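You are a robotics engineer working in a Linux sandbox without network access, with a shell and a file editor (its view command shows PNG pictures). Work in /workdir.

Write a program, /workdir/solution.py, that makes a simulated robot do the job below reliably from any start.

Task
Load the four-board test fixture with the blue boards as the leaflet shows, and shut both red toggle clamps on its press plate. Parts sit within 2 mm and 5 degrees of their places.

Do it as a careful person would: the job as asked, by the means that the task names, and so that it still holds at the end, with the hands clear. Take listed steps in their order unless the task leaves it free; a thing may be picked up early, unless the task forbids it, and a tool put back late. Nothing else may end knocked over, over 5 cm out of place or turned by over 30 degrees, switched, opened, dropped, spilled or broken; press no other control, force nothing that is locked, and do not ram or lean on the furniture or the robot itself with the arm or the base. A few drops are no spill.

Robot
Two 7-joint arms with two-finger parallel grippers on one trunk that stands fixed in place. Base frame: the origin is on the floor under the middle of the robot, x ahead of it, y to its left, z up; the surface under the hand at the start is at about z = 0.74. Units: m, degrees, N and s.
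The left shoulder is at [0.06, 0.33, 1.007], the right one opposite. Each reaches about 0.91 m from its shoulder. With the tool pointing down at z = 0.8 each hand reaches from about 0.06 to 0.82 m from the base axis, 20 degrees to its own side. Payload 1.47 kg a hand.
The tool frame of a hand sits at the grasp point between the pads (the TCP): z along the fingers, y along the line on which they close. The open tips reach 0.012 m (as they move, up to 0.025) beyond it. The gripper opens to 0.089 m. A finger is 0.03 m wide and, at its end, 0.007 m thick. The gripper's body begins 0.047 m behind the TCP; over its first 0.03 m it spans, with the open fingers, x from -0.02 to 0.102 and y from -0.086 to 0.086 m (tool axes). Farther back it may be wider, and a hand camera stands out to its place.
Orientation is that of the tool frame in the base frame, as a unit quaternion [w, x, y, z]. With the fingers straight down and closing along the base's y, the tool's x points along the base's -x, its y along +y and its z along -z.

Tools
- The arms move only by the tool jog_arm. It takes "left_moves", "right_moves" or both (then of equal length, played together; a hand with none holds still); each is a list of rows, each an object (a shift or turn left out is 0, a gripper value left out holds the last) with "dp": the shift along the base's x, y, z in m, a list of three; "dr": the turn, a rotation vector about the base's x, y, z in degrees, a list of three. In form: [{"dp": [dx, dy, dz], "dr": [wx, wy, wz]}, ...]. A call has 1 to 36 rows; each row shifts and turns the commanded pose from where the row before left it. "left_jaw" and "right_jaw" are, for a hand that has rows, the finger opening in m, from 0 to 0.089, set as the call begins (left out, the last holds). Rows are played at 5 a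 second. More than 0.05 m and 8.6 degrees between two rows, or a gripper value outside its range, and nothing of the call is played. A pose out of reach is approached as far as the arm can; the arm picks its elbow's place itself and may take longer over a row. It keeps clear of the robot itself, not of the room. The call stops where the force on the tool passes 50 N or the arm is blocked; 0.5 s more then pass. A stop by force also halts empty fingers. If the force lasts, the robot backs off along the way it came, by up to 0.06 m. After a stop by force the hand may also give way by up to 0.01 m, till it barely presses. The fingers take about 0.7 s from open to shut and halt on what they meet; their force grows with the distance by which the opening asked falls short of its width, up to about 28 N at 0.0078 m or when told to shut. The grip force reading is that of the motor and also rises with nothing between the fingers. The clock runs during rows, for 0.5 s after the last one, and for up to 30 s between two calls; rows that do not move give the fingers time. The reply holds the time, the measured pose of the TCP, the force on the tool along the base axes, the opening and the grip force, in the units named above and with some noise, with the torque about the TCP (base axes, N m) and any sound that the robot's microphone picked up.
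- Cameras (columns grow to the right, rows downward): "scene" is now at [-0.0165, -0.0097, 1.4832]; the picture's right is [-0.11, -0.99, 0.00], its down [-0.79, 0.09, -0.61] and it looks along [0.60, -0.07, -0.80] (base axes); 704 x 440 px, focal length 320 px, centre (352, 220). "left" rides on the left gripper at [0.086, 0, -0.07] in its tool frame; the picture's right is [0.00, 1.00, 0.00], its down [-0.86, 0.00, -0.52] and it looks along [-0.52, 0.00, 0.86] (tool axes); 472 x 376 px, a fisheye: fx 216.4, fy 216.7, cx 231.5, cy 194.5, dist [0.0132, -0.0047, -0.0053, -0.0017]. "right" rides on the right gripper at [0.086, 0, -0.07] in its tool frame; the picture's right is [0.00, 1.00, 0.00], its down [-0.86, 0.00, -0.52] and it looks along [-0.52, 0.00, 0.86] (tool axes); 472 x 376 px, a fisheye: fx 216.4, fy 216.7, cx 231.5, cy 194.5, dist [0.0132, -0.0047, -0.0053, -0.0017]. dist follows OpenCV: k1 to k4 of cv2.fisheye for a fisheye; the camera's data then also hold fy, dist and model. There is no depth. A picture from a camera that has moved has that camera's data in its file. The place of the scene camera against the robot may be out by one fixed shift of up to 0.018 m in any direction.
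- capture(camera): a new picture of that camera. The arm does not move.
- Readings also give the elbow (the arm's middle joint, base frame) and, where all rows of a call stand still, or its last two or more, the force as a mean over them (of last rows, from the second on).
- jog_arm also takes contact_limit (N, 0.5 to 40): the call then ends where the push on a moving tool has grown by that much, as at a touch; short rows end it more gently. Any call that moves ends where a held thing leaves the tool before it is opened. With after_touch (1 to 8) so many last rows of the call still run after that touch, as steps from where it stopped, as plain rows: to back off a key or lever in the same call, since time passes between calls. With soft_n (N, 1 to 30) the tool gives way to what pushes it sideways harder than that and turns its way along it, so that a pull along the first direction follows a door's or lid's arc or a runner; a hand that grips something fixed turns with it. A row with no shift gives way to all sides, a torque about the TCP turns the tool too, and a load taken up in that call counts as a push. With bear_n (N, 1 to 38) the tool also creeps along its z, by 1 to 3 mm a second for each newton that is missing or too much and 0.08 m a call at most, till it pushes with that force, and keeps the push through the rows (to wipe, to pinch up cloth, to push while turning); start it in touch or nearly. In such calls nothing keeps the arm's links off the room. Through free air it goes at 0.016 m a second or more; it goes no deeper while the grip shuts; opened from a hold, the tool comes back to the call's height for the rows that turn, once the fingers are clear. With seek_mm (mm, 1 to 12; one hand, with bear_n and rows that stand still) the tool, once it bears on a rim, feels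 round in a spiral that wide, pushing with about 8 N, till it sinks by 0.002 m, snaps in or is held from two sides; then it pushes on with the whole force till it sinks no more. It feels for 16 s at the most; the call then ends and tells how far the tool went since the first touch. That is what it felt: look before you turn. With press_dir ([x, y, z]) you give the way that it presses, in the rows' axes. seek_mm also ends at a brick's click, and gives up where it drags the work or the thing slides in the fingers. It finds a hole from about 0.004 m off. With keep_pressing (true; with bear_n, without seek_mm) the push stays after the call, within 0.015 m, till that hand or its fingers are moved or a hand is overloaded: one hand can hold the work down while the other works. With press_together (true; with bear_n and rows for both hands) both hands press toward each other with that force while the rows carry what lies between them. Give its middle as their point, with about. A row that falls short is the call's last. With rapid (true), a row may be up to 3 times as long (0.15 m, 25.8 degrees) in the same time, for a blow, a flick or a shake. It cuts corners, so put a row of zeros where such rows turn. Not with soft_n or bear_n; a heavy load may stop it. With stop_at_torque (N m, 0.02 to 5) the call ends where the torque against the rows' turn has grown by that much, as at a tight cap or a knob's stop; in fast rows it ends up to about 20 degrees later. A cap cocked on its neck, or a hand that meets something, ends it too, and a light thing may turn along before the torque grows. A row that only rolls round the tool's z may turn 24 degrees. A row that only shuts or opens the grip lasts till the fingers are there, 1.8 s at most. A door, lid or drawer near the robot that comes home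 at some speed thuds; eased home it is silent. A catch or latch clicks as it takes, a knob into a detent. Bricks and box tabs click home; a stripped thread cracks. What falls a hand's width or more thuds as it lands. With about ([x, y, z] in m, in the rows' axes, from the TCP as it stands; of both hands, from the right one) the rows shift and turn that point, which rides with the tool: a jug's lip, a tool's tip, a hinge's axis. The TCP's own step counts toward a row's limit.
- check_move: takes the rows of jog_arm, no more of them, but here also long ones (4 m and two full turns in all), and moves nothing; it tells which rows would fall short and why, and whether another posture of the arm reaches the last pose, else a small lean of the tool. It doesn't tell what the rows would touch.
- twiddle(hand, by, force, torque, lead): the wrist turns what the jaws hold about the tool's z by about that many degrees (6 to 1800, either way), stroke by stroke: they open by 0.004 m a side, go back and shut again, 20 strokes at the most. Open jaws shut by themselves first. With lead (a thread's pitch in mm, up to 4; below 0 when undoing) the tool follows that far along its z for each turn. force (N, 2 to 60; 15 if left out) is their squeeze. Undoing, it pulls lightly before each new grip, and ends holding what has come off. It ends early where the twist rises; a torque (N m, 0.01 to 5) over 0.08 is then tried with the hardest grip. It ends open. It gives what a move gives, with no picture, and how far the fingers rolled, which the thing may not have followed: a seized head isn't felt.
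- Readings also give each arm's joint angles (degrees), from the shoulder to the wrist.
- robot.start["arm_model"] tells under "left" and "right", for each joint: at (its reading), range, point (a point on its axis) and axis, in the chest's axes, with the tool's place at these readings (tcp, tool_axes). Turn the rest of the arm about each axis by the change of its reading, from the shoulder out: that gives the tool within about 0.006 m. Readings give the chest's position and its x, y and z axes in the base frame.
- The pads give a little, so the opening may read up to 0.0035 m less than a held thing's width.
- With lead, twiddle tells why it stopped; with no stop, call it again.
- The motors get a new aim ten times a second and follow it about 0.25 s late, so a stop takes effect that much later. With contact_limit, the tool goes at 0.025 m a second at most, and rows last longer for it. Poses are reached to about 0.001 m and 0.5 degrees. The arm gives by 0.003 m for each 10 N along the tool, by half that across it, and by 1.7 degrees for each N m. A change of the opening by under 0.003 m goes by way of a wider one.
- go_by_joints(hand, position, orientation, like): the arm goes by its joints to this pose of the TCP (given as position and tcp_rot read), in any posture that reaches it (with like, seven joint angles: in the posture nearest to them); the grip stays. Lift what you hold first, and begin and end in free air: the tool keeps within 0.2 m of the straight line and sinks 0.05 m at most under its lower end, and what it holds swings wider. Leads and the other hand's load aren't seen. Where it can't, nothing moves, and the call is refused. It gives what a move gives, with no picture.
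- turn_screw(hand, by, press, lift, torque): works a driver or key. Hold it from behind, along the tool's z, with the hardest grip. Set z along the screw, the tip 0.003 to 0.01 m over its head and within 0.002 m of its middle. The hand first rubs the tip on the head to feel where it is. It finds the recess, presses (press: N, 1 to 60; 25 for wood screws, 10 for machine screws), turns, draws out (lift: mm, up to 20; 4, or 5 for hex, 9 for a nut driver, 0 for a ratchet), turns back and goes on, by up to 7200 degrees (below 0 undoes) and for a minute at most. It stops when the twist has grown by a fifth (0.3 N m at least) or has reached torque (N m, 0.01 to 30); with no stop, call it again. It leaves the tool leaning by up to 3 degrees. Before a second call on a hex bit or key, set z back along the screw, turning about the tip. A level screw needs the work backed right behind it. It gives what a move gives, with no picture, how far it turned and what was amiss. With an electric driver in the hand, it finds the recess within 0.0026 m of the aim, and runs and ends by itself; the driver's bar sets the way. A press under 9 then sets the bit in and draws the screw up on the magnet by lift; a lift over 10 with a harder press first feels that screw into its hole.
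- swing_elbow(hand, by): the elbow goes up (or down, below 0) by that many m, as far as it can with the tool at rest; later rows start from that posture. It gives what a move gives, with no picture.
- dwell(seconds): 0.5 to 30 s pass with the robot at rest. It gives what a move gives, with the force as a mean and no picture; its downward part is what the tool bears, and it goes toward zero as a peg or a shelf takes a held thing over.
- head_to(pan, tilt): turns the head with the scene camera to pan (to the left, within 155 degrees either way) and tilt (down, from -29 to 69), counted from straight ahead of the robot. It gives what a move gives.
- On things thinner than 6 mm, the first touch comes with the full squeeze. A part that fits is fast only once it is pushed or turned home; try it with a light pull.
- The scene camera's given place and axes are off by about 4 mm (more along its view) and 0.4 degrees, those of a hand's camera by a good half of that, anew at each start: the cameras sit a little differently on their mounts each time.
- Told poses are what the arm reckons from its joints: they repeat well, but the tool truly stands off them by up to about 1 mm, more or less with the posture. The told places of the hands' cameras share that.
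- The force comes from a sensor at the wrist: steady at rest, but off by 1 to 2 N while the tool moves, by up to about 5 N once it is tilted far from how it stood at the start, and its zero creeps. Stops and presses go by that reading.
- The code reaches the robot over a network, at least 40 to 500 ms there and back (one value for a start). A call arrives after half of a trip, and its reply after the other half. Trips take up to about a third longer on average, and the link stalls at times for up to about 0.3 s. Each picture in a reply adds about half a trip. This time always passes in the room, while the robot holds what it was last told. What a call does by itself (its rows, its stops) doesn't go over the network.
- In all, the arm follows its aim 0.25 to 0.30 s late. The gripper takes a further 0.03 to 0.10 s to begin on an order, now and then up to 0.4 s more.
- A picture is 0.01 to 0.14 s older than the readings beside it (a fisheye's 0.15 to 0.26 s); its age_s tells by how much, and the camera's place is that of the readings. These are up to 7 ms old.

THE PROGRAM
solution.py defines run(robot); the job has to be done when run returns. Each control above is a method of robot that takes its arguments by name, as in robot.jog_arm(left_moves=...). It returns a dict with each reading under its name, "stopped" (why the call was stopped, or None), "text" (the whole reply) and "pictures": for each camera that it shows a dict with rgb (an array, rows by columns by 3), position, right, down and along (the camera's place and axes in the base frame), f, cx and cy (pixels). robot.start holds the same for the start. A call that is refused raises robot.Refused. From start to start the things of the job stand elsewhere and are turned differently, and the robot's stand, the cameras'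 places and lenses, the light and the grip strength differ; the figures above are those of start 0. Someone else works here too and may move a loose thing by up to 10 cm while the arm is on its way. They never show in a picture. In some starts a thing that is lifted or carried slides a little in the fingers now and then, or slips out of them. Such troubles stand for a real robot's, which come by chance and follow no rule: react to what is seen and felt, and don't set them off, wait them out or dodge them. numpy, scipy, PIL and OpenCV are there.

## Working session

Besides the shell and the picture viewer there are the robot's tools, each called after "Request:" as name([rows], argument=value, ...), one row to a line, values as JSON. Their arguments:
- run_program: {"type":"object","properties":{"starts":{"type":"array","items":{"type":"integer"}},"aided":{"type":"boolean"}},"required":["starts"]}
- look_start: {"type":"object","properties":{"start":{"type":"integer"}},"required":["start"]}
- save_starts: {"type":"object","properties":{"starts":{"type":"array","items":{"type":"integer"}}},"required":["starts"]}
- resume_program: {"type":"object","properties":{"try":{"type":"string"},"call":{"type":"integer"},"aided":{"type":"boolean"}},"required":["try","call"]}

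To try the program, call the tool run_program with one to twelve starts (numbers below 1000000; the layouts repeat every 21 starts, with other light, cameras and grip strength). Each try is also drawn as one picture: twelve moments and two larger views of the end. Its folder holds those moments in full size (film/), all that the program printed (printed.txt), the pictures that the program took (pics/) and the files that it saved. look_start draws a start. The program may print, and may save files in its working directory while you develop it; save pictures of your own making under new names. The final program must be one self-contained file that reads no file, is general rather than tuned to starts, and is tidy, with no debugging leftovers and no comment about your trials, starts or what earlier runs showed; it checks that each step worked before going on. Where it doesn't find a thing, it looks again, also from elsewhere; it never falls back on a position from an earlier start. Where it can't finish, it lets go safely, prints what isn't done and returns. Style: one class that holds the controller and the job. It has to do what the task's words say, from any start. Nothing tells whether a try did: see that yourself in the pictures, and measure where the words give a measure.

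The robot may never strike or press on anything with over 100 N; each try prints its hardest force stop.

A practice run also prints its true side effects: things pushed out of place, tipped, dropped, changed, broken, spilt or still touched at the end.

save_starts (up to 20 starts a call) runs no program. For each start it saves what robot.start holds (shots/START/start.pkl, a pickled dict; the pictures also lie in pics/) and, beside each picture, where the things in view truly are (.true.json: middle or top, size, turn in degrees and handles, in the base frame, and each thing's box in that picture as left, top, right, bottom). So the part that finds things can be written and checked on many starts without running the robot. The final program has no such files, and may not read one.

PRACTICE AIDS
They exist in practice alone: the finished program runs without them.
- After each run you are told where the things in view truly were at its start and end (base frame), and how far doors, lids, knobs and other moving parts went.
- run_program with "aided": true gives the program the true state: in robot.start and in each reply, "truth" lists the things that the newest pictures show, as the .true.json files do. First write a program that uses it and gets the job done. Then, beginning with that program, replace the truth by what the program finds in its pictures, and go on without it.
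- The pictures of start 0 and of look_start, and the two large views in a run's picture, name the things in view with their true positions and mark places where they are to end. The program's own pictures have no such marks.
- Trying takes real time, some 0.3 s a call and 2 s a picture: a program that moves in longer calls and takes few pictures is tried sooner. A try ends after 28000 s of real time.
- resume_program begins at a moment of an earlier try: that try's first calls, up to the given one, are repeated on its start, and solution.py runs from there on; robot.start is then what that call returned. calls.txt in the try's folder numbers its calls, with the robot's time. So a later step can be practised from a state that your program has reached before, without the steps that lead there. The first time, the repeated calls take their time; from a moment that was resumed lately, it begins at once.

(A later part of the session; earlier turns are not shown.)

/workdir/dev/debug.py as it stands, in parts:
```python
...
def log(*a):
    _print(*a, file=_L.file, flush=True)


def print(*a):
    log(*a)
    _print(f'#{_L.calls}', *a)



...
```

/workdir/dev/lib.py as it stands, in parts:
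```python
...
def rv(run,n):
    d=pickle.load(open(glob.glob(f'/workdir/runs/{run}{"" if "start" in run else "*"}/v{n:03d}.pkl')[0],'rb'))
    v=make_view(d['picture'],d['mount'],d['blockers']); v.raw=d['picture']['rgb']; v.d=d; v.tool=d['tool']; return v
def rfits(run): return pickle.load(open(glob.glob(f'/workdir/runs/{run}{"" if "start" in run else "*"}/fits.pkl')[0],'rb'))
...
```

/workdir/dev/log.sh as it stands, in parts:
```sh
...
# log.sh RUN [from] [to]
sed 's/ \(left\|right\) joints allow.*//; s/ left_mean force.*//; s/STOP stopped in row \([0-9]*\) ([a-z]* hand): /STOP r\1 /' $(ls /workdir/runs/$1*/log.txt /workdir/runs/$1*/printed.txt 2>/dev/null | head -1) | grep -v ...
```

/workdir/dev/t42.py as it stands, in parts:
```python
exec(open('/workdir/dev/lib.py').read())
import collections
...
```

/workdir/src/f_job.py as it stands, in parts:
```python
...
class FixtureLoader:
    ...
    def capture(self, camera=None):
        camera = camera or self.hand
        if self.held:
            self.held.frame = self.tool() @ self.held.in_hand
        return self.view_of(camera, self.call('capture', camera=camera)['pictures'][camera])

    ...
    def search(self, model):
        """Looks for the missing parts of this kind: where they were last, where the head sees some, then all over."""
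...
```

View /workdir/pics/m.png

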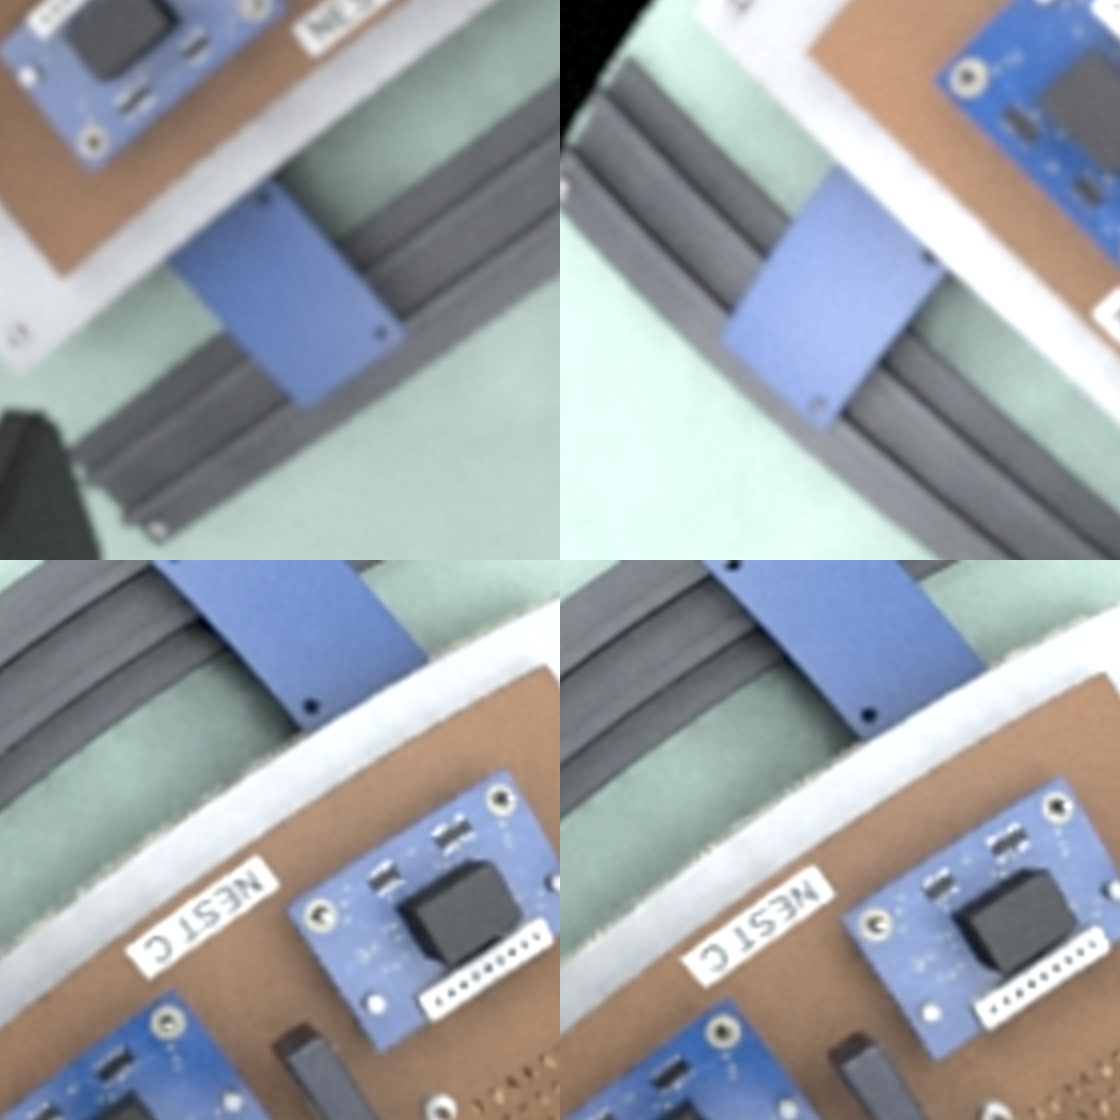

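```bash
cd /workdir && F='s/ \(left\|right\) joints allow.*//; s/ left_mean force.*//; s/ j\[[-0-9 ]*\]//; s/  */ /g'; for r in 022_start123 022_start122; do echo "== $r"; awk '/== place press plate/{f=1} /== shut/{f=0} f' runs/$r/log.txt | grep -v 'picture\| off ' | sed "$F" | cut -c1-150; grep 'fit fixture v\[[0-9]*,' runs/$r/log.txt | cut -c1-90; done; for r in 022_start121 022_start127 022_start129; do echo "== $r"; grep -B9 -A7 -m1 'Trouble' runs/$r/log.txt | grep -v 'picture\| off \|plan' | sed "$F" | cut -c1-150; done
```

```text
== 022_start123
== place press plate (call 143)
 #144 t325.4 jog r r36 {} -> [528. -2.5 889.1] w13.9 F[-0.3, -0.1, -3.8]
 fit press plate v[47] q0.50 n83 [527. -0.9 820.4] yaw -89.61 lean 0.43 moved [ 0.1 -0.9 -0.4] [0.3 0.1 0. ]
 fit fixture v[47] q0.29 n12 [637. -0.6 782. ] yaw -89.82 lean 0.01 moved [-0.2 -0.6 -0. ] [ 0. -0. 0.1]
 #146 t331.4 jog r r25 {'contact_limit': 8} -> [637.5 -2.5 890.2] w13.9 F[-0.2, 0.3, -3.8]
 fit press plate v[48] q0.51 n84 [635. -1.2 821.9] yaw -89.71 lean 1.00 moved [ 0.3 -2.1 0. ] [-0.8 -0.2 0.3]
 fit fixture v[48] q0.00 n0 [637.5 -0.8 782. ] yaw -89.91 lean 0.00 moved [0. 0. 0.] [0. 0. 0.]
 #148 t332.8 jog r r2 {'contact_limit': 8} -> [638.3 -2.7 890.2] w13.9 F[0.0, 0.0, -3.8]
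 #149 t336.0 jog r r13 {'contact_limit': 6} -> [638.6 -2.1 856.2] w13.9 F[0.4, 1.1, 0.3]
 fit press plate v[49] q0.62 n98 [638.1 -1.3 787.4] yaw -90.29 lean 0.81 moved [ 0.1 1.3 -0.4] [ 1. 0.1 -0.3]
 #151 t337.4 jog r r2 {'contact_limit': 4} -> [637.5 -2.4 855.9] w13.9 F[0.6, 0.2, 0.0]
 #152 t338.4 jog r r2 {'contact_limit': 4} -> [637.2 -2.2 855.7] w13.9 F[-0.7, 0.5, -0.6] STOP stopped in row 2 (right hand): the force on the tool ch
== release (call 152)
 #153 t339.6 jog r r2 {'right_jaw': 0.034} -> [637.2 -2.2 855.7] w33.7 F[-0.3, 0.0, 0.2]
 #154 t341.3 jog r r5 {} -> [637.4 -2.6 900.6] w33.7 F[-0.1, 0.0, 0.1]
 fit press plate v[50] q0.85 n192 [637. -2.1 786.5] yaw -90.22 lean 0.80 moved [ 0.9 0.5 -0.5] [-0.1 -0.3 -0.1]
 fit fixture v[50] q0.00 n0 [637.5 -0.8 782. ] yaw -89.91 lean 0.00 moved [0. 0. 0.] [0. 0. 0.]
      fit fixture v[2, 3, 4] q0.99 n1212 [638.5   0.1 782. ] yaw -89.60 lean 0.00 moved [ 
      fit fixture v[5, 6, 7] q0.97 n1180 [637.5  -0.8 782. ] yaw -89.91 lean 0.00 moved [ 
== 022_start122
== place press plate (call 151)
 #152 t350.9 jog r r33 {} -> [577.3 -98.9 887.7] w14.0 F[-0.6, 0.6, -4.2]
 fit press plate v[48] q0.78 n140 [577.1 -99.8 816.1] yaw -90.97 lean 0.40 moved [ 1.1 0.3 -6. ] [-0.2 -0.1 -0.3]
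 fit fixture v[48] q0.77 n44 [686.4 -98.6 781.9] yaw -90.57 lean 0.03 moved [-0.1 -0.3 -0.1] [-0. 0. -0.2]
 #154 t357.3 jog r r26 {'contact_limit': 8} -> [686.1 -96.2 893.1] w14.0 F[-0.6, 0.3, -4.4]
 fit press plate v[49] q0.68 n121 [686.4 -96.9 821.9] yaw -90.51 lean 0.36 moved [-0. -0.1 0.4] [-0.1 -0.4 -0. ]
 fit fixture v[49] q0.00 n0 [686.7 -98.8 782. ] yaw -90.40 lean 0.00 moved [0. 0. 0.] [0. 0. 0.]
 #156 t358.8 jog r r2 {'contact_limit': 8} -> [686.2 -98.1 893.4] w14.0 F[-0.4, 0.4, -4.2]
 #157 t362.1 jog r r13 {'contact_limit': 6} -> [686.2 -98.1 858.6] w14.0 F[-0.6, 0.0, -1.0]
 fit press plate v[50] q0.70 n121 [686.5 -97.8 786.7] yaw -90.50 lean 0.66 moved [-0.3 0.1 -0.7] [-0.1 0.4 0. ]
 #159 t363.5 jog r r2 {'contact_limit': 4} -> [686.1 -98.8 858.4] w14.0 F[-1.0, 1.1, -0.8]
== release (call 159)
 #160 t364.8 jog r r2 {'right_jaw': 0.034} -> [686.2 -98.9 857.5] w34.4 F[-0.5, 0.2, -0.4]
 #161 t366.5 jog r r5 {} -> [686. -98.8 902.3] w34.4 F[-0.4, 0.0, -0.6]
 fit press plate v[51] q0.89 n196 [686.1 -98.7 786.9] yaw -90.56 lean 0.50 moved [ 0.1 -0.5 0.4] [-0. -0.1 -0.1]
 fit fixture v[51] q1.00 n17 [687.2 -99.4 782.1] yaw -90.46 lean 0.01 moved [0.6 0.5 0.1] [ 0. 0. -0.1]
      fit fixture v[2, 3, 4] q0.97 n1184 [688.3 -99.7 782. ] yaw -89.84 lean 0.00 moved [0
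      fit fixture v[5, 6, 7] q0.99 n1209 [686.7 -98.8 782. ] yaw -90.40 lean 0.00 moved [-
== 022_start121
 fit board v[40] q0.87 n168 [416.3 353.8 738.3] yaw -34.35 lean 0.41 moved [-0.8 -1.7 -1.3] [ 1.6 -1.2 1.6]
 #136 t302.0 jog l r12 {'contact_limit': 6} -> [417.6 352.9 777. ] w28.1 F[0.2, -0.4, 0.2]
 #137 t303.3 jog l r2 {'left_jaw': 0} -> [417.5 352.9 777. ] w0.0 F[-0.1, -0.6, -0.1]
 #138 t304.6 jog l r2 {'left_jaw': 0.028} -> [417.5 352.9 777. ] w28.1 F[0.3, -0.5, -0.1]
 #139 t306.1 jog l r4 {} -> [416. 352.9 821.8] w28.1 F[0.4, 0.0, -0.1]
Trouble: the fingers missed the board.
== search board (call 139)
 #140 t308.2 jog l r6 {'left_jaw': 0.089} -> [414.4 354.7 936.7] w88.8 F[0.4, -0.4, -0.1]
 fit board v[41] q0.80 n156 [340. 350.3 738.6] yaw -16.58 lean 0.62 moved [-6.1 -0.9 -1.4] [-0.6 0.2 3.4]
== inspect (call 141)
 #142 t312.1 jog l r11 {'left_jaw': 0.089} -> [590.6 118.6 901.3] w88.8 F[0.1, -0.4, 0.1]
== 022_start127
 fit board v[27] q0.88 n161 [358.8 -5.9 738.7] yaw 7.65 lean 0.22 moved [ 0.8 0.8 -1.3] [ 1.4 -0.8 -0.2]
 #87 t217.3 jog l r12 {'contact_limit': 6} -> [359.5 -6.1 775. ] w27.7 F[0.2, 0.4, 0.6]
 #88 t218.8 jog l r2 {'left_jaw': 0} -> [359.5 -6.1 775. ] w0.0 F[0.2, 0.3, 0.8]
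 #89 t220.1 jog l r2 {'left_jaw': 0.028} -> [359.5 -6.1 775. ] w28.1 F[0.2, 0.4, 0.7]
 #90 t221.5 jog l r4 {} -> [358.8 -8. 819.4] w28.1 F[0.0, 0.3, 0.4]
Trouble: the fingers missed the board.
== search board (call 90)
 #91 t223.6 jog l r6 {'left_jaw': 0.089} -> [361.9 -5.7 936.7] w88.9 F[0.2, 0.2, 0.6]
 fit board v[28] q0.78 n152 [284.2 -26.5 736.4] yaw 8.12 lean 1.54 moved [ 1.6 2.3 -3.6] [ 1.2 0.9 -1.9]
== inspect (call 92)
 #93 t227.5 jog l r11 {'left_jaw': 0.089} -> [655. 9.6 911.2] w88.9 F[0.0, 0.4, 0.2]
== 022_start129
== pick probe nest (call 62)
 #63 t159.6 jog r r18 {'right_jaw': 0.089} -> [ 339.8 -350. 1059.2] w88.4 F[0.2, 0.2, -0.2]
 #64 t163.1 jog l r14 {'left_jaw': 0.022} -> [557.9 299.9 820.4] w21.8 F[0.4, -0.7, 0.1]
 fit probe nest v[22] q0.19 n63 [547.6 318.3 735.1] yaw -162.12 lean 2.77 moved [ 4.3 -19.8 -4.2] [-0.2 2.7 0.2]
 fit probe nest v[22] q0.93 n310 [602.2 335.7 739.5] yaw 17.66 lean 0.01 moved [-2.5 8.8 -0.5] [0. 0. 1.7]
Trouble: the probe nest is no longer where it was.
== inspect (call 65)
== install probe nest (call 65)
== pick probe nest (call 65)
 #66 t166.9 jog l r4 {'left_jaw': 0.022} -> [602.7 335. 819.9] w21.8 F[0.5, -0.5, 0.2]
```

```bash
cd /workdir && cat > solution.py <<'E'
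import numpy as np
def run(robot):
    def go(d, n, **k):
        r = robot.jog_arm(right_moves=[{'dp': list(np.array(d) / n)}] * n + [{}], **k)
        print(np.round(np.array(d)*1e3,1), np.round(np.array(r['right_position']) * 1e3, 2), r['right_contact_force'], (r['stopped'] or '')[:18])
        return np.array(r['right_position'])
    p0 = go((0, 0, 0.003), 1)
    for rep in range(2):
        for axis in ((1, 0, 0), (0, 1, 0)):
            for side in (-1, 1):
                p = go(side * 0.005 * np.array(axis), 8, contact_limit=4)
                if rep:
                    t = robot.capture(camera='scene').get('truth', [])
                    print('   ', [(x['name'][:7], x['centre']) for x in t if 'plate' in x['name'] or 'post' in x['name']])
                go(p0 - p, 1)
E
sed -n '148,151p' runs/022_start123/calls.txt | cut -c1-150
```

```text
148 332.8 s jog_arm
149 336.0 s jog_arm
150 336.1 s capture
151 337.4 s jog_arm
```

Request:
resume_program(try="022_start123", call=149, aided=true)

```text
start 123: the program ran to its end; ended at 365 s after 21 calls; force stops 0; side effects: fx press is still touched; picture: runs/023_start123/film.png
truly, at the start (base frame, m): guide post middle [0.758, -0.275, 0.78], turned 90.0 degrees; guide post middle [0.758, -0.325, 0.78], turned 90.0 degrees; probe nest middle [0.532, 0.337, 0.752], turned -32.0 degrees; timer board middle [0.526, 0.091, 0.754], turned -94.0 degrees; timer board middle [0.38, -0.123, 0.749], turned 60.0 degrees; timer board middle [0.394, 0.104, 0.749], turned -53.0 degrees; timer board middle [0.494, -0.124, 0.758], turned -125.0 degrees; press plate middle [0.433, -0.321, 0.772], turned 13.0 degrees; second clamp bar middle [0.638, -0.138, 0.871], turned to 88.0 degrees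 (shut 0.0, open 88.0); second toggle clamp middle [0.638, -0.177, 0.854], turned to 58.0 degrees (shut 0.0, open 58.0); first clamp bar middle [0.638, 0.138, 0.871], turned to 88.0 degrees (shut 0.0, open 88.0); first toggle clamp middle [0.638, 0.178, 0.854], turned to 58.0 degrees (shut 0.0, open 58.0)
truly, at the end (base frame, m): guide post middle [0.69, 0.106, 0.801], turned 101.0 degrees; guide post middle [0.69, -0.106, 0.801], turned 56.0 degrees; probe nest middle [0.638, 0.0, 0.794], turned -90.0 degrees; timer board middle [0.669, -0.053, 0.802], turned -90.0 degrees; timer board middle [0.607, 0.052, 0.802], turned -90.0 degrees; timer board middle [0.669, 0.051, 0.802], turned -90.0 degrees; timer board middle [0.607, -0.052, 0.802], turned -90.0 degrees; press plate middle [0.638, -0.001, 0.821], turned -90.0 degrees; second clamp bar middle [0.638, -0.138, 0.871], turned to 88.0 degrees (shut 0.0, open 88.0); first clamp bar middle [0.638, 0.138, 0.871], turned to 88.0 degrees (shut 0.0, open 88.0); second toggle clamp middle [0.638, -0.177, 0.854], turned to 58.0 degrees (shut 0.0, open 58.0); first toggle clamp middle [0.638, 0.178, 0.854], turned to 58.0 degrees (shut 0.0, open 58.0); leaflet middle [0.853, 0.039, 0.873], turned -88.0 degrees
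truly, parts that move: second clamp bar turns from 0 (shut) to 88 (open) degrees: 88 at the start, 88 to 88 on the way, 88 at the end; second toggle clamp turns from 0 (shut) to 58 (open) degrees: 58 at the start, 58 to 58 on the way, 58 at the end; first clamp bar turns from 0 (shut) to 88 (open) degrees: 88 at the start, 88 to 88 on the way, 88 at the end; first toggle clamp turns from 0 (shut) to 58 (open) degrees: 58 at the start, 58 to 58 on the way, 58 at the end
[0. 0. 3.] [638.3  -2.8 856.9] [-0.6, 1.2, -2.8] 
[-5. -0. -0.] [634.7  -2.9 857.4] [2.6, 0.6, -3.3] 
[ 3.6  0.1 -0.5] [637.2  -2.6 856.9] [-0.3, 0.4, -3.6] 
[5. 0. 0.] [640.   -2.  856.2] [-1.2, 0.0, -3.2] stopped in row 9 (
[-1.7 -0.8  0.7] [638.9  -2.9 856.8] [0.0, 0.5, -3.8] 
[-0. -5. -0.] [638.1  -3.7 857.4] [-0.3, 0.9, -3.2] stopped in row 8 (
[ 0.2  0.9 -0.5] [638.8  -3.  856.4] [-0.2, 0.6, -3.5] 
[0. 5. 0.] [638.8   0.9 856.3] [0.1, -0.9, -3.8] 
[-0.5 -3.7  0.6] [638.   -1.7 857.2] [-0.2, 0.1, -3.7] 
[-5. -0. -0.] [634.8  -2.1 856.8] [3.1, 0.4, -3.7] 
    [('guide p', [0.689, 0.106, 0.801]), ('guide p', [0.689, -0.106, 0.801]), ('press p', [0.635, -0.001, 0.821])]
[ 3.5 -0.7  0.1] [636.7  -2.8 857.1] [-0.3, -0.1, -3.5] 
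[5. 0. 0.] [640.3  -2.4 856.8] [-2.1, 0.1, -3.8] 
    [('guide p', [0.691, 0.106, 0.801]), ('guide p', [0.691, -0.106, 0.801]), ('press p', [0.641, -0.001, 0.821])]
[-2.  -0.4  0.1] [640.2  -3.  857.8] [-1.0, 0.5, -3.5] 
[-0. -5. -0.] [639.7  -3.5 857.8] [-0.4, 1.2, -3.2] stopped in row 7 (
    [('guide p', [0.691, 0.105, 0.801]), ('guide p', [0.691, -0.107, 0.801]), ('press p', [0.64, -0.003, 0.822])]
[-1.4  0.7 -0.9] [638.5  -3.1 856.7] [0.3, 1.3, -3.2] 
[0. 5. 0.] [638.1   1.1 856.2] [-0.4, -0.6, -3.7] 
    [('guide p', [0.69, 0.107, 0.801]), ('guide p', [0.69, -0.105, 0.801]), ('press p', [0.639, 0.002, 0.82])]
[ 0.2 -3.9  0.7] [637.9  -1.5 856.8] [-0.2, 0.0, -3.6]
```

```bash
cd /workdir && cat > dev/t45.py <<'E'
exec(open('/workdir/dev/lib.py').read())
import re
T={'021':{108:(1,0),109:(1,1),110:(0,0),111:(0,0),113:(0,0),114:(0,0),115:(0,-1),116:(1,0),117:(0,0),118:(0,0),119:(1,-1)},
   '022':{112:(0,0),120:(0,0),121:(1,0),122:(-1,1),123:(0,-2),124:(0,0),125:(0,0),126:(0,1),127:(0,0),128:(0,0),129:(0,0)}}
for r in T:
  for s,t in T[r].items():
    run=f'{r}_start{s}'; F=[f for f in rfits(run) if f[0]=='press plate']
    vs=[rv(run,f[1][0]) for f in F[-4:]]
    held=[(f,v) for f,v in zip(F[-4:],vs) if v.d['held']]
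    f,v=F[-1],vs[-1]; fx=v.d['fixture']; true_fx=np.array([0.638 if fx[0,3]<0.66 else 0.688, round(fx[1,3]/0.05)*0.05])
    txt=open(f'/workdir/runs/{run}/log.txt').read(); seg=txt[txt.rindex('== place press'):]; seg=seg[seg.index('== release'):]
    tool=np.array(re.search(r'-> \[(.*?)\]',seg).group(1).split(),float)/1e3
    fb,vb=held[-1]
    rel=fb[2][:2,3]+tool[:2]-vb.tool[:2,3]
    print(s,'truth',t,'| fixture cal err',np.round((fx[:2,3]-true_fx)*1e3,1),'| at release',np.round((rel-fx[:2,3])*1e3,1),'| after',np.round((f[2][:2,3]-fx[:2,3])*1e3,1),'| after vs true fixture',np.round((f[2][:2,3]-true_fx)*1e3,1))
E
python dev/t45.py
```

```text
108 truth (1, 0) | fixture cal err [0.4 1.2] | at release [0.3 0.5] | after [0.3 0.1] | after vs true fixture [0.6 1.3]
109 truth (1, 1) | fixture cal err [-0.4 -0.4] | at release [0.7 0.3] | after [0.5 0.7] | after vs true fixture [0.1 0.3]
110 truth (0, 0) | fixture cal err [-1.2 -0.2] | at release [-0.1 -0.5] | after [ 0.2 -0.1] | after vs true fixture [-1.1 -0.3]
111 truth (0, 0) | fixture cal err [0.1 1.5] | at release [-0.8 -0.5] | after [-0.4 -0.5] | after vs true fixture [-0.4  1. ]
113 truth (0, 0) | fixture cal err [ 0.5 -0.4] | at release [0.1 0.1] | after [0.3 0.1] | after vs true fixture [ 0.8 -0.3]
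114 truth (0, 0) | fixture cal err [0.2 0.4] | at release [0.5 0.2] | after [-0.2  0.6] | after vs true fixture [-0.   1.1]
115 truth (0, -1) | fixture cal err [-0.7 -0.6] | at release [-0.5 -0.7] | after [-0.1 -1.3] | after vs true fixture [-0.8 -1.9]
116 truth (1, 0) | fixture cal err [-0.2  0.3] | at release [0.5 0.3] | after [0.8 0.2] | after vs true fixture [0.6 0.4]
117 truth (0, 0) | fixture cal err [-0.8  0.4] | at release [-0.5  0. ] | after [0.3 0. ] | after vs true fixture [-0.5  0.5]
118 truth (0, 0) | fixture cal err [ 0.9 -1.2] | at release [-0.  -0.1] | after [ 0.1 -0.1] | after vs true fixture [ 1.  -1.3]
119 truth (1, -1) | fixture cal err [0.5 0.3] | at release [-0.7 -0.3] | after [ 0.7 -0.5] | after vs true fixture [ 1.2 -0.2]
112 truth (0, 0) | fixture cal err [-0.7 -0.3] | at release [ 0.  -0.4] | after [-0.3 -0.5] | after vs true fixture [-0.9 -0.8]
120 truth (0, 0) | fixture cal err [ 0.1 -0. ] | at release [ 0.  -0.1] | after [-0.  -0.2] | after vs true fixture [ 0.1 -0.2]
121 truth (1, 0) | fixture cal err [ 0.4 -0.3] | at release [0.1 0.6] | after [0.7 0.3] | after vs true fixture [1.1 0. ]
122 truth (-1, 1) | fixture cal err [-1.3  1.2] | at release [-0.1  0.1] | after [-0.6  0. ] | after vs true fixture [-1.9  1.3]
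123 truth (0, -2) | fixture cal err [-0.5 -0.8] | at release [-0.8 -0.6] | after [-0.5 -1.3] | after vs true fixture [-1.  -2.1]
124 truth (0, 0) | fixture cal err [-0.1  0.4] | at release [-0.6 -0.1] | after [-0.3  0.1] | after vs true fixture [-0.4  0.6]
125 truth (0, 0) | fixture cal err [-0.1  0.7] | at release [-0.1  0.1] | after [0. 0.] | after vs true fixture [-0.1  0.8]
126 truth (0, 1) | fixture cal err [0.5 2.2] | at release [-0.1 -0.8] | after [0.2 0.3] | after vs true fixture [0.7 2.5]
127 truth (0, 0) | fixture cal err [ 0.2 -0.4] | at release [-0.4  0.6] | after [-0.1 -0.3] | after vs true fixture [ 0.1 -0.7]
128 truth (0, 0) | fixture cal err [0.5 0.1] | at release [-0.1  0. ] | after [-0.6 -0.4] | after vs true fixture [-0.1 -0.3]
129 truth (0, 0) | fixture cal err [-0.6  0.3] | at release [0.  0.2] | after [ 0.2 -0.1] | after vs true fixture [-0.4  0.2]
```

```bash
cd /workdir && cat dev/build.sh && dev/build.sh final && wc -l src/*.py solution.py && cat src/a_geom.py src/b_vision.py
```

```text
#!/bin/bash
cd /workdir
if [ "$1" = final ]; then cat src/*.py > solution.py; else cat src/*.py dev/debug.py $1 > solution.py; fi
python -c "import ast;ast.parse(open('solution.py').read())" && wc -l solution.py
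1872 solution.py
   114 src/a_geom.py
   207 src/b_vision.py
   182 src/c_models.py
   216 src/d_arm.py
   164 src/e_find.py
   989 src/f_job.py
  1872 solution.py
  3744 total
from types import SimpleNamespace

import cv2
import numpy as np
from scipy import ndimage
from scipy.spatial.transform import Rotation

# ------------------------------------------------------------------ poses and boxes

UP = np.array([0.0, 0.0, 1.0])


def pose(position=(0, 0, 0), rotation=None):
    result = np.eye(4)
    result[:3, 3] = position
    if rotation is not None:
        result[:3, :3] = rotation
    return result


def turn(axis, degrees):
    return pose(rotation=Rotation.from_euler(axis, degrees, degrees=True).as_matrix())


def shift(x=0.0, y=0.0, z=0.0):
    return pose((x, y, z))


def twist(six):
    return pose(six[:3], Rotation.from_rotvec(six[3:]).as_matrix())


def inverse(frame):
    return pose(-frame[:3, :3].T @ frame[:3, 3], frame[:3, :3].T)


def apply(frame, points):
    return np.asarray(points) @ frame[:3, :3].T + frame[:3, 3]


def unit(vectors):
    return vectors / (np.linalg.norm(vectors, axis=-1, keepdims=True) + 1e-12)


def rotation_between(start, end):
    """Rotation vector in the base frame, in degrees."""
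    return np.degrees(Rotation.from_matrix(end[:3, :3] @ start[:3, :3].T).as_rotvec())


def gap(a, b):
    """Distance and angle between two poses."""
    return np.linalg.norm(a[:3, 3] - b[:3, 3]), np.linalg.norm(rotation_between(a, b))


def blend(a, b, part):
    spin = Rotation.from_rotvec(np.radians(rotation_between(a, b)) * part).as_matrix()
    return pose(a[:3, 3] + (b[:3, 3] - a[:3, 3]) * part, spin @ a[:3, :3])


def heading(frame):
    return np.degrees(np.arctan2(frame[1, 0], frame[0, 0]))


def lean(frame):
    return np.degrees(np.arccos(np.clip(frame[2, 2], -1, 1)))


def box(x, y, z):
    """A box as (pose, half sizes), from its span along each axis; one number n means -n to n."""
    spans = np.array([(-s, s) if np.isscalar(s) else sorted(s) for s in (x, y, z)], float)
    return pose(spans.mean(1)), (spans[:, 1] - spans[:, 0]) / 2


def placed(frame, boxes, grow=0.0):
    return [(frame @ middle, half + grow) for middle, half in boxes]


def hidden(points, eye, boxes):
    """Which points are hidden from the eye by one of the boxes."""
    result = np.zeros(len(points), bool)
    for middle, half in boxes:
        into = inverse(middle)
        start = apply(into, points)
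        way = apply(into, eye) - start
        way[np.abs(way) < 1e-9] = 1e-9
        low, high = (-half - start) / way, (half - start) / way
        enter, leave = np.minimum(low, high).max(1), np.maximum(low, high).min(1)
        result |= (np.maximum(enter, 0) + 0.004 < np.minimum(leave, 1))
    return result


# ------------------------------------------------------------------ the gripper

def finger_reach(width):
    """How far the finger tips stand beyond the TCP at this opening."""
    return 0.0252 - 2.1 * max(width - 0.01, 0) ** 2


def finger_boxes(width):
    tip, inner, boxes = finger_reach(width), width / 2, []
    for side in (-1, 1):
        boxes += [box(0.015, (side * inner, side * (inner + 0.007)), (tip - 0.042, tip)),
                  box(0.010, (side * inner, side * (inner + 0.0135)), (tip - 0.05, tip - 0.009)),
                  box(0.016, (side * inner, side * (inner + 0.026)), (tip - 0.08, tip - 0.04)),
                  box(0.008, (side * inner, side * (0.055 + 0.36 * width)), (tip - 0.1, tip - 0.052))]
    return boxes


PALM = [box((-0.024, 0.030), 0.052, (-0.10, -0.047))]
WRIST = [box(0.04, 0.052, (-0.16, -0.10)), box((-0.06, -0.03), 0.017, (-0.125, -0.08)),
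         box((0.07, 0.11), 0.014, (-0.102, -0.066)), box((0.03, 0.075), 0.006, (-0.13, -0.085)),
         box(0.055, 0.055, (-0.30, -0.16))]
DOWN = turn('y', 180)
CAMERA = pose((0.086, 0, -0.07)) @ turn('y', -31.1) @ turn('z', 90)


# ------------------------------------------------------------------ pictures

def make_view(picture, mount=np.eye(4), blockers=()):
    """A picture with its camera; mount corrects the camera's told place."""
    left, _, right = np.linalg.svd(np.array([picture[k] for k in ('right', 'down', 'along')], float).T)
    told = pose(picture['position'], left @ right)
    rgb = np.asarray(picture['rgb'], np.float32)
    rows, columns = rgb.shape[:2]
    level = np.median(rgb[rows // 8:rows * 2 // 3, columns // 5:-columns // 5].mean(2))
    return SimpleNamespace(
        told=told, frame=told @ mount, rgb=rgb / max(level, 30.0), blockers=list(blockers),
        focal=np.array([picture['f'], picture.get('fy', picture['f'])], float),
        centre=np.array([picture['cx'], picture['cy']], float), dist=picture.get('dist'))


def lens_gain(view, angle):
    return 1 + np.polyval(list(view.dist[::-1]) + [0], angle * angle)


def project(view, points, frame=None):
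    local = apply(inverse(view.frame if frame is None else frame), points)
    if view.dist is None:
        return view.centre + view.focal * local[..., :2] / np.maximum(local[..., 2:], 1e-6)
    radius = np.linalg.norm(local[..., :2], axis=-1, keepdims=True) + 1e-12
    angle = np.minimum(np.arctan2(radius, local[..., 2:]), 1.4)
    return view.centre + view.focal * local[..., :2] * angle * lens_gain(view, angle) / radius


def in_picture(view, pixels, border=6):
    size = np.array(view.rgb.shape[1::-1])
    inside = np.all((pixels > border) & (pixels < size - 1 - border), -1)
    if view.dist is not None:
        inside &= np.linalg.norm(pixels - view.centre, axis=-1) < size[0] / 2 - 4 - border
    return inside


def in_sight(view, points, blockers=()):
    return in_picture(view, project(view, points)) & ~hidden(points, view.frame[:3, 3], [*view.blockers, *blockers])


def sample(image, pixels):
    flat = pixels.reshape(-1, 2).astype(np.float32)
    rows = np.resize(flat, (len(flat) // 1000 + 1, 1000, 2))
    values = cv2.remap(image, rows, None, cv2.INTER_LINEAR, borderMode=cv2.BORDER_REPLICATE)
    return values.reshape(-1, image.shape[2])[:len(flat)].reshape(*pixels.shape[:-1], -1)


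# ------------------------------------------------------------------ edge models
# An edge is a row of: point, tangent, the normals of its two faces, the colour weights by which its inner side
# stands out (zero: any change of colour), and whether it shows only as an outline of its body.

def line(start, end, face, outward, colour, outline=False, spacing=0.004):
    start, end = np.array(start, float), np.array(end, float)
    count = max(2, int(round(np.linalg.norm(end - start) / spacing)))
    points = start + np.outer((np.arange(count) + 0.75) / (count + 0.5), end - start)
    rest = np.r_[unit(end - start), face, outward, colour, outline]
    return np.c_[points, np.tile(rest, (count, 1))]


def rectangle(x, y, z, colour, spacing=0.004, facing=1):
    middle, half = box(x, y, (z, z))
    corners = middle[:3, 3] + half * np.array([(-1, -1, 0), (1, -1, 0), (1, 1, 0), (-1, 1, 0), (-1, -1, 0)])
    return np.vstack([line(a, b, facing * UP, np.cross(unit(b - a), UP), colour, False, spacing)
                      for a, b in zip(corners, corners[1:])])


def circle(x, y, z, radius, colour, count=12, facing=1):
    angles = np.arange(count) * 2 * np.pi / count
    outward = np.c_[np.cos(angles), np.sin(angles), np.zeros(count)]
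    return np.c_[(x, y, z) + radius * outward, np.cross(UP, outward), np.tile(facing * UP, (count, 1)), outward,
                 np.tile(np.r_[colour, 0], (count, 1))]


def outline(body, colour, spacing=0.004):
    """The twelve edges of a box, each of which counts where it bounds the box in the picture."""
    middle, half = body
    edges, axes = [], np.eye(3)
    for along in range(3):
        for first in (-1, 1):
            for second in (-1, 1):
                a, b = first * axes[along - 1], second * axes[along - 2]
                at, reach = middle[:3, 3] + (a + b) * half, axes[along] * half
                edges.append(line(at - reach, at + reach, a, b, colour, True, spacing))
    return np.vstack(edges)


def turned(profile, colour, facets=24):
    """The edges of a body turned about z, from its radii and heights; each counts where it bounds the body."""
    corners = np.array([(radius, 0, height) for radius, height in profile])
    faces = unit(np.cross((0, 1, 0), np.diff(corners, axis=0)))
    half = turn('z', 180 / facets)[:3, :3]
    edges = [line(a, b, half @ face, face @ half, colour, True, 0.002)
             for a, b, face in zip(corners[1:-2], corners[2:-1], faces[1:])]
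    edges += [[np.r_[corner, 0, 1, 0, a, b, colour, True]] for corner, a, b in zip(corners[1:-1], faces, faces[1:])]
    edges = np.vstack(edges)
    return np.vstack([np.c_[apply(turn('z', angle), edges[:, :12].reshape(-1, 4, 3)).reshape(-1, 12), edges[:, 12:]]
                      for angle in np.arange(facets) * 360 / facets])


def visible_edges(model, frame, view, blockers=()):
    """The model's edges that show in the view: their rows, pixels and outward directions in the picture."""
    eye = apply(inverse(frame), view.frame[:3, 3])
    edges = model.edges(eye) if callable(model.edges) else model.edges
    toward = unit(eye - edges[:, :3])
    first, second = (toward * edges[:, 6:9]).sum(1), (toward * edges[:, 9:12]).sum(1)
    edges = edges[np.where(edges[:, 15] > 0, first * second < 0, first > 0.15)]
    edges = edges[~hidden(edges[:, :3], eye, model.solids)]
    edges = edges[in_sight(view, apply(frame, edges[:, :3]), blockers)]
    points = edges[:, :3]
    pixels = project(view, apply(frame, points))
    along = unit(project(view, apply(frame, points + 1e-4 * edges[:, 3:6])) - pixels)
    outward = edges[:, 9:12] + edges[:, 6:9] * edges[:, 15:]
    across = along[:, ::-1] * (1, -1)
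    side = ((project(view, apply(frame, points + 1e-4 * outward)) - pixels) * across).sum(1)
    return edges, pixels, across * np.sign(side)[:, None]


def contrast(change, colour):
    """How strongly a change of colour from inside to outside fits an edge's weights."""
    return np.where(colour.any(-1), -(change * colour).sum(-1), 2.5 * np.linalg.norm(change, axis=-1))


def match_edges(model, frame, view, reach, blockers=()):
    """Looks across each visible edge for its place in the picture."""
    edges, pixels, across = visible_edges(model, frame, view, blockers)
    if not len(edges):
        return SimpleNamespace(view=view, points=edges[:, :3], pixels=pixels, across=across, strength=np.zeros(0))
    steps = np.arange(-reach - 3, reach + 3.01, 0.5)
    spots = pixels[:, None] + steps[:, None] * across[:, None]
    sideways = across[:, None, ::-1] * (1, -1)
    profile = np.mean([sample(view.rgb, spots + s * sideways) for s in (-1, 0, 1)], 0)
    change = ndimage.gaussian_filter1d(profile, 1.4, axis=1, order=1, mode='nearest') * 6
    response = contrast(change, edges[:, None, 12:15])
    peak = (response >= np.roll(response, 1, 1)) & (response >= np.roll(response, -1, 1)) & (np.abs(steps) <= reach)
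    merit = np.where(peak, np.minimum(response, 1.5) * np.exp(-0.5 * (steps / reach) ** 2), 0)
    best, row = np.clip(merit.argmax(1), 1, len(steps) - 2), np.arange(len(edges))
    before, at, after = (response[row, best + k] for k in (-1, 0, 1))
    offset = steps[best] + 0.25 * np.clip((after - before) / np.maximum(2 * at - before - after, 1e-6), -1, 1)
    return SimpleNamespace(view=view, points=edges[:, :3], pixels=pixels + offset[:, None] * across, across=across,
                           strength=np.where(merit.max(1) > 0, at, 0))


def fit(model, frame, views, freedom, reaches=(4, 3, 2, 1.5), blockers=(), mount_freedom=None):
    """Moves the model till its edges lie on those of the pictures.

    freedom is the doubt about the first guess along and about the model's axes (m, degrees). With mount_freedom
    the camera's mount is fitted too. quality is the share of the visible edges that were found in place.
    """
    doubt = np.array([*freedom, *(mount_freedom or ())], float).reshape(-1, 3)
    doubt[1::2] = np.radians(doubt[1::2])
    doubt = doubt.ravel()
    state, starts = np.zeros(len(doubt)), [view.frame for view in views]

    def unpack(x):
        x = x * doubt
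        return frame @ twist(x[:6]), twist(x[6:]) if mount_freedom else np.eye(4)

    def misses(x):
        moved, mount = unpack(x)
        return np.concatenate([((project(m.view, apply(moved, m.points), start @ mount) - m.pixels) * m.across).sum(1)
                               for m, start in zip(matches, starts)])

    for reach in reaches:
        moved, mount = unpack(state)
        matches = [match_edges(model, moved, SimpleNamespace(**{**vars(view), 'frame': view.frame @ mount}), reach,
                               blockers) for view in views]
        strength = np.concatenate([m.strength for m in matches])
        if len(strength) < 12:
            return SimpleNamespace(frame=frame, mount=np.eye(4), quality=0.0, count=0)
        trust = np.clip((strength - 0.1) / 0.5, 0, 1)
        miss = misses(state)
        slope = np.array([(misses(state + 1e-3 * e) - miss) / 1e-3 for e in np.eye(len(state))]).T
        step = np.zeros(len(state))
        for width in (reach, reach / 2, reach / 3, reach / 4, reach / 4):
            weight = trust / (1 + ((miss + slope @ step) / width) ** 2) ** 2
            step = -np.linalg.solve(slope.T @ (slope * weight[:, None]) + np.eye(len(state)),
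                                    slope.T @ (weight * miss) + state)
        state = state + step
    found = (np.abs(misses(state)) < 0.8) & (strength > 0.2)
    moved, mount = unpack(state)
    return SimpleNamespace(frame=moved, mount=mount, quality=found.mean(), count=int(found.sum()))


def sweep(model, frames, views, radius, blockers=()):
    """Slides each of the poses over the bench within the radius; gives (score, pose), the best first."""
    per_pixel = min(np.linalg.norm(v.frame[:3, 3] - frames[0][:3, 3]) / v.focal[0] for v in views)
    ticks = np.linspace(-radius, radius, 2 * min(int(np.ceil(radius / (2 * per_pixel))), 10) + 1)
    moves = np.stack(np.meshgrid(ticks, ticks), -1).reshape(-1, 2)
    blur = max(1.3, 0.6 * (ticks[1] - ticks[0]) / per_pixel)
    slopes = [np.dstack(np.gradient(cv2.GaussianBlur(v.rgb, (0, 0), blur), axis=(1, 0))) * 2.5 * blur for v in views]
    results = []
    for frame in frames:
        total, count = np.zeros(len(moves)), 20
        for view, slope in zip(views, slopes):
            edges, pixels, across = visible_edges(model, frame, view, blockers)
            if not len(edges):
                continue
            points = apply(frame, edges[:, :3])
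            drift = np.stack([(project(view, points + 1e-3 * e) - pixels) / 1e-3 for e in np.eye(3)[:2]])
            spots = pixels + np.tensordot(moves, drift, 1)
            change = (sample(slope[..., :3], spots) * across[:, :1] + sample(slope[..., 3:], spots) * across[:, 1:])
            total += np.clip(contrast(change, edges[:, 12:15]), -0.6, 0.6).sum(1)
            count += len(edges)
        results.append((total.max() / count, shift(*moves[total.argmax()]) @ frame))
    return sorted(results, key=lambda result: -result[0])
```

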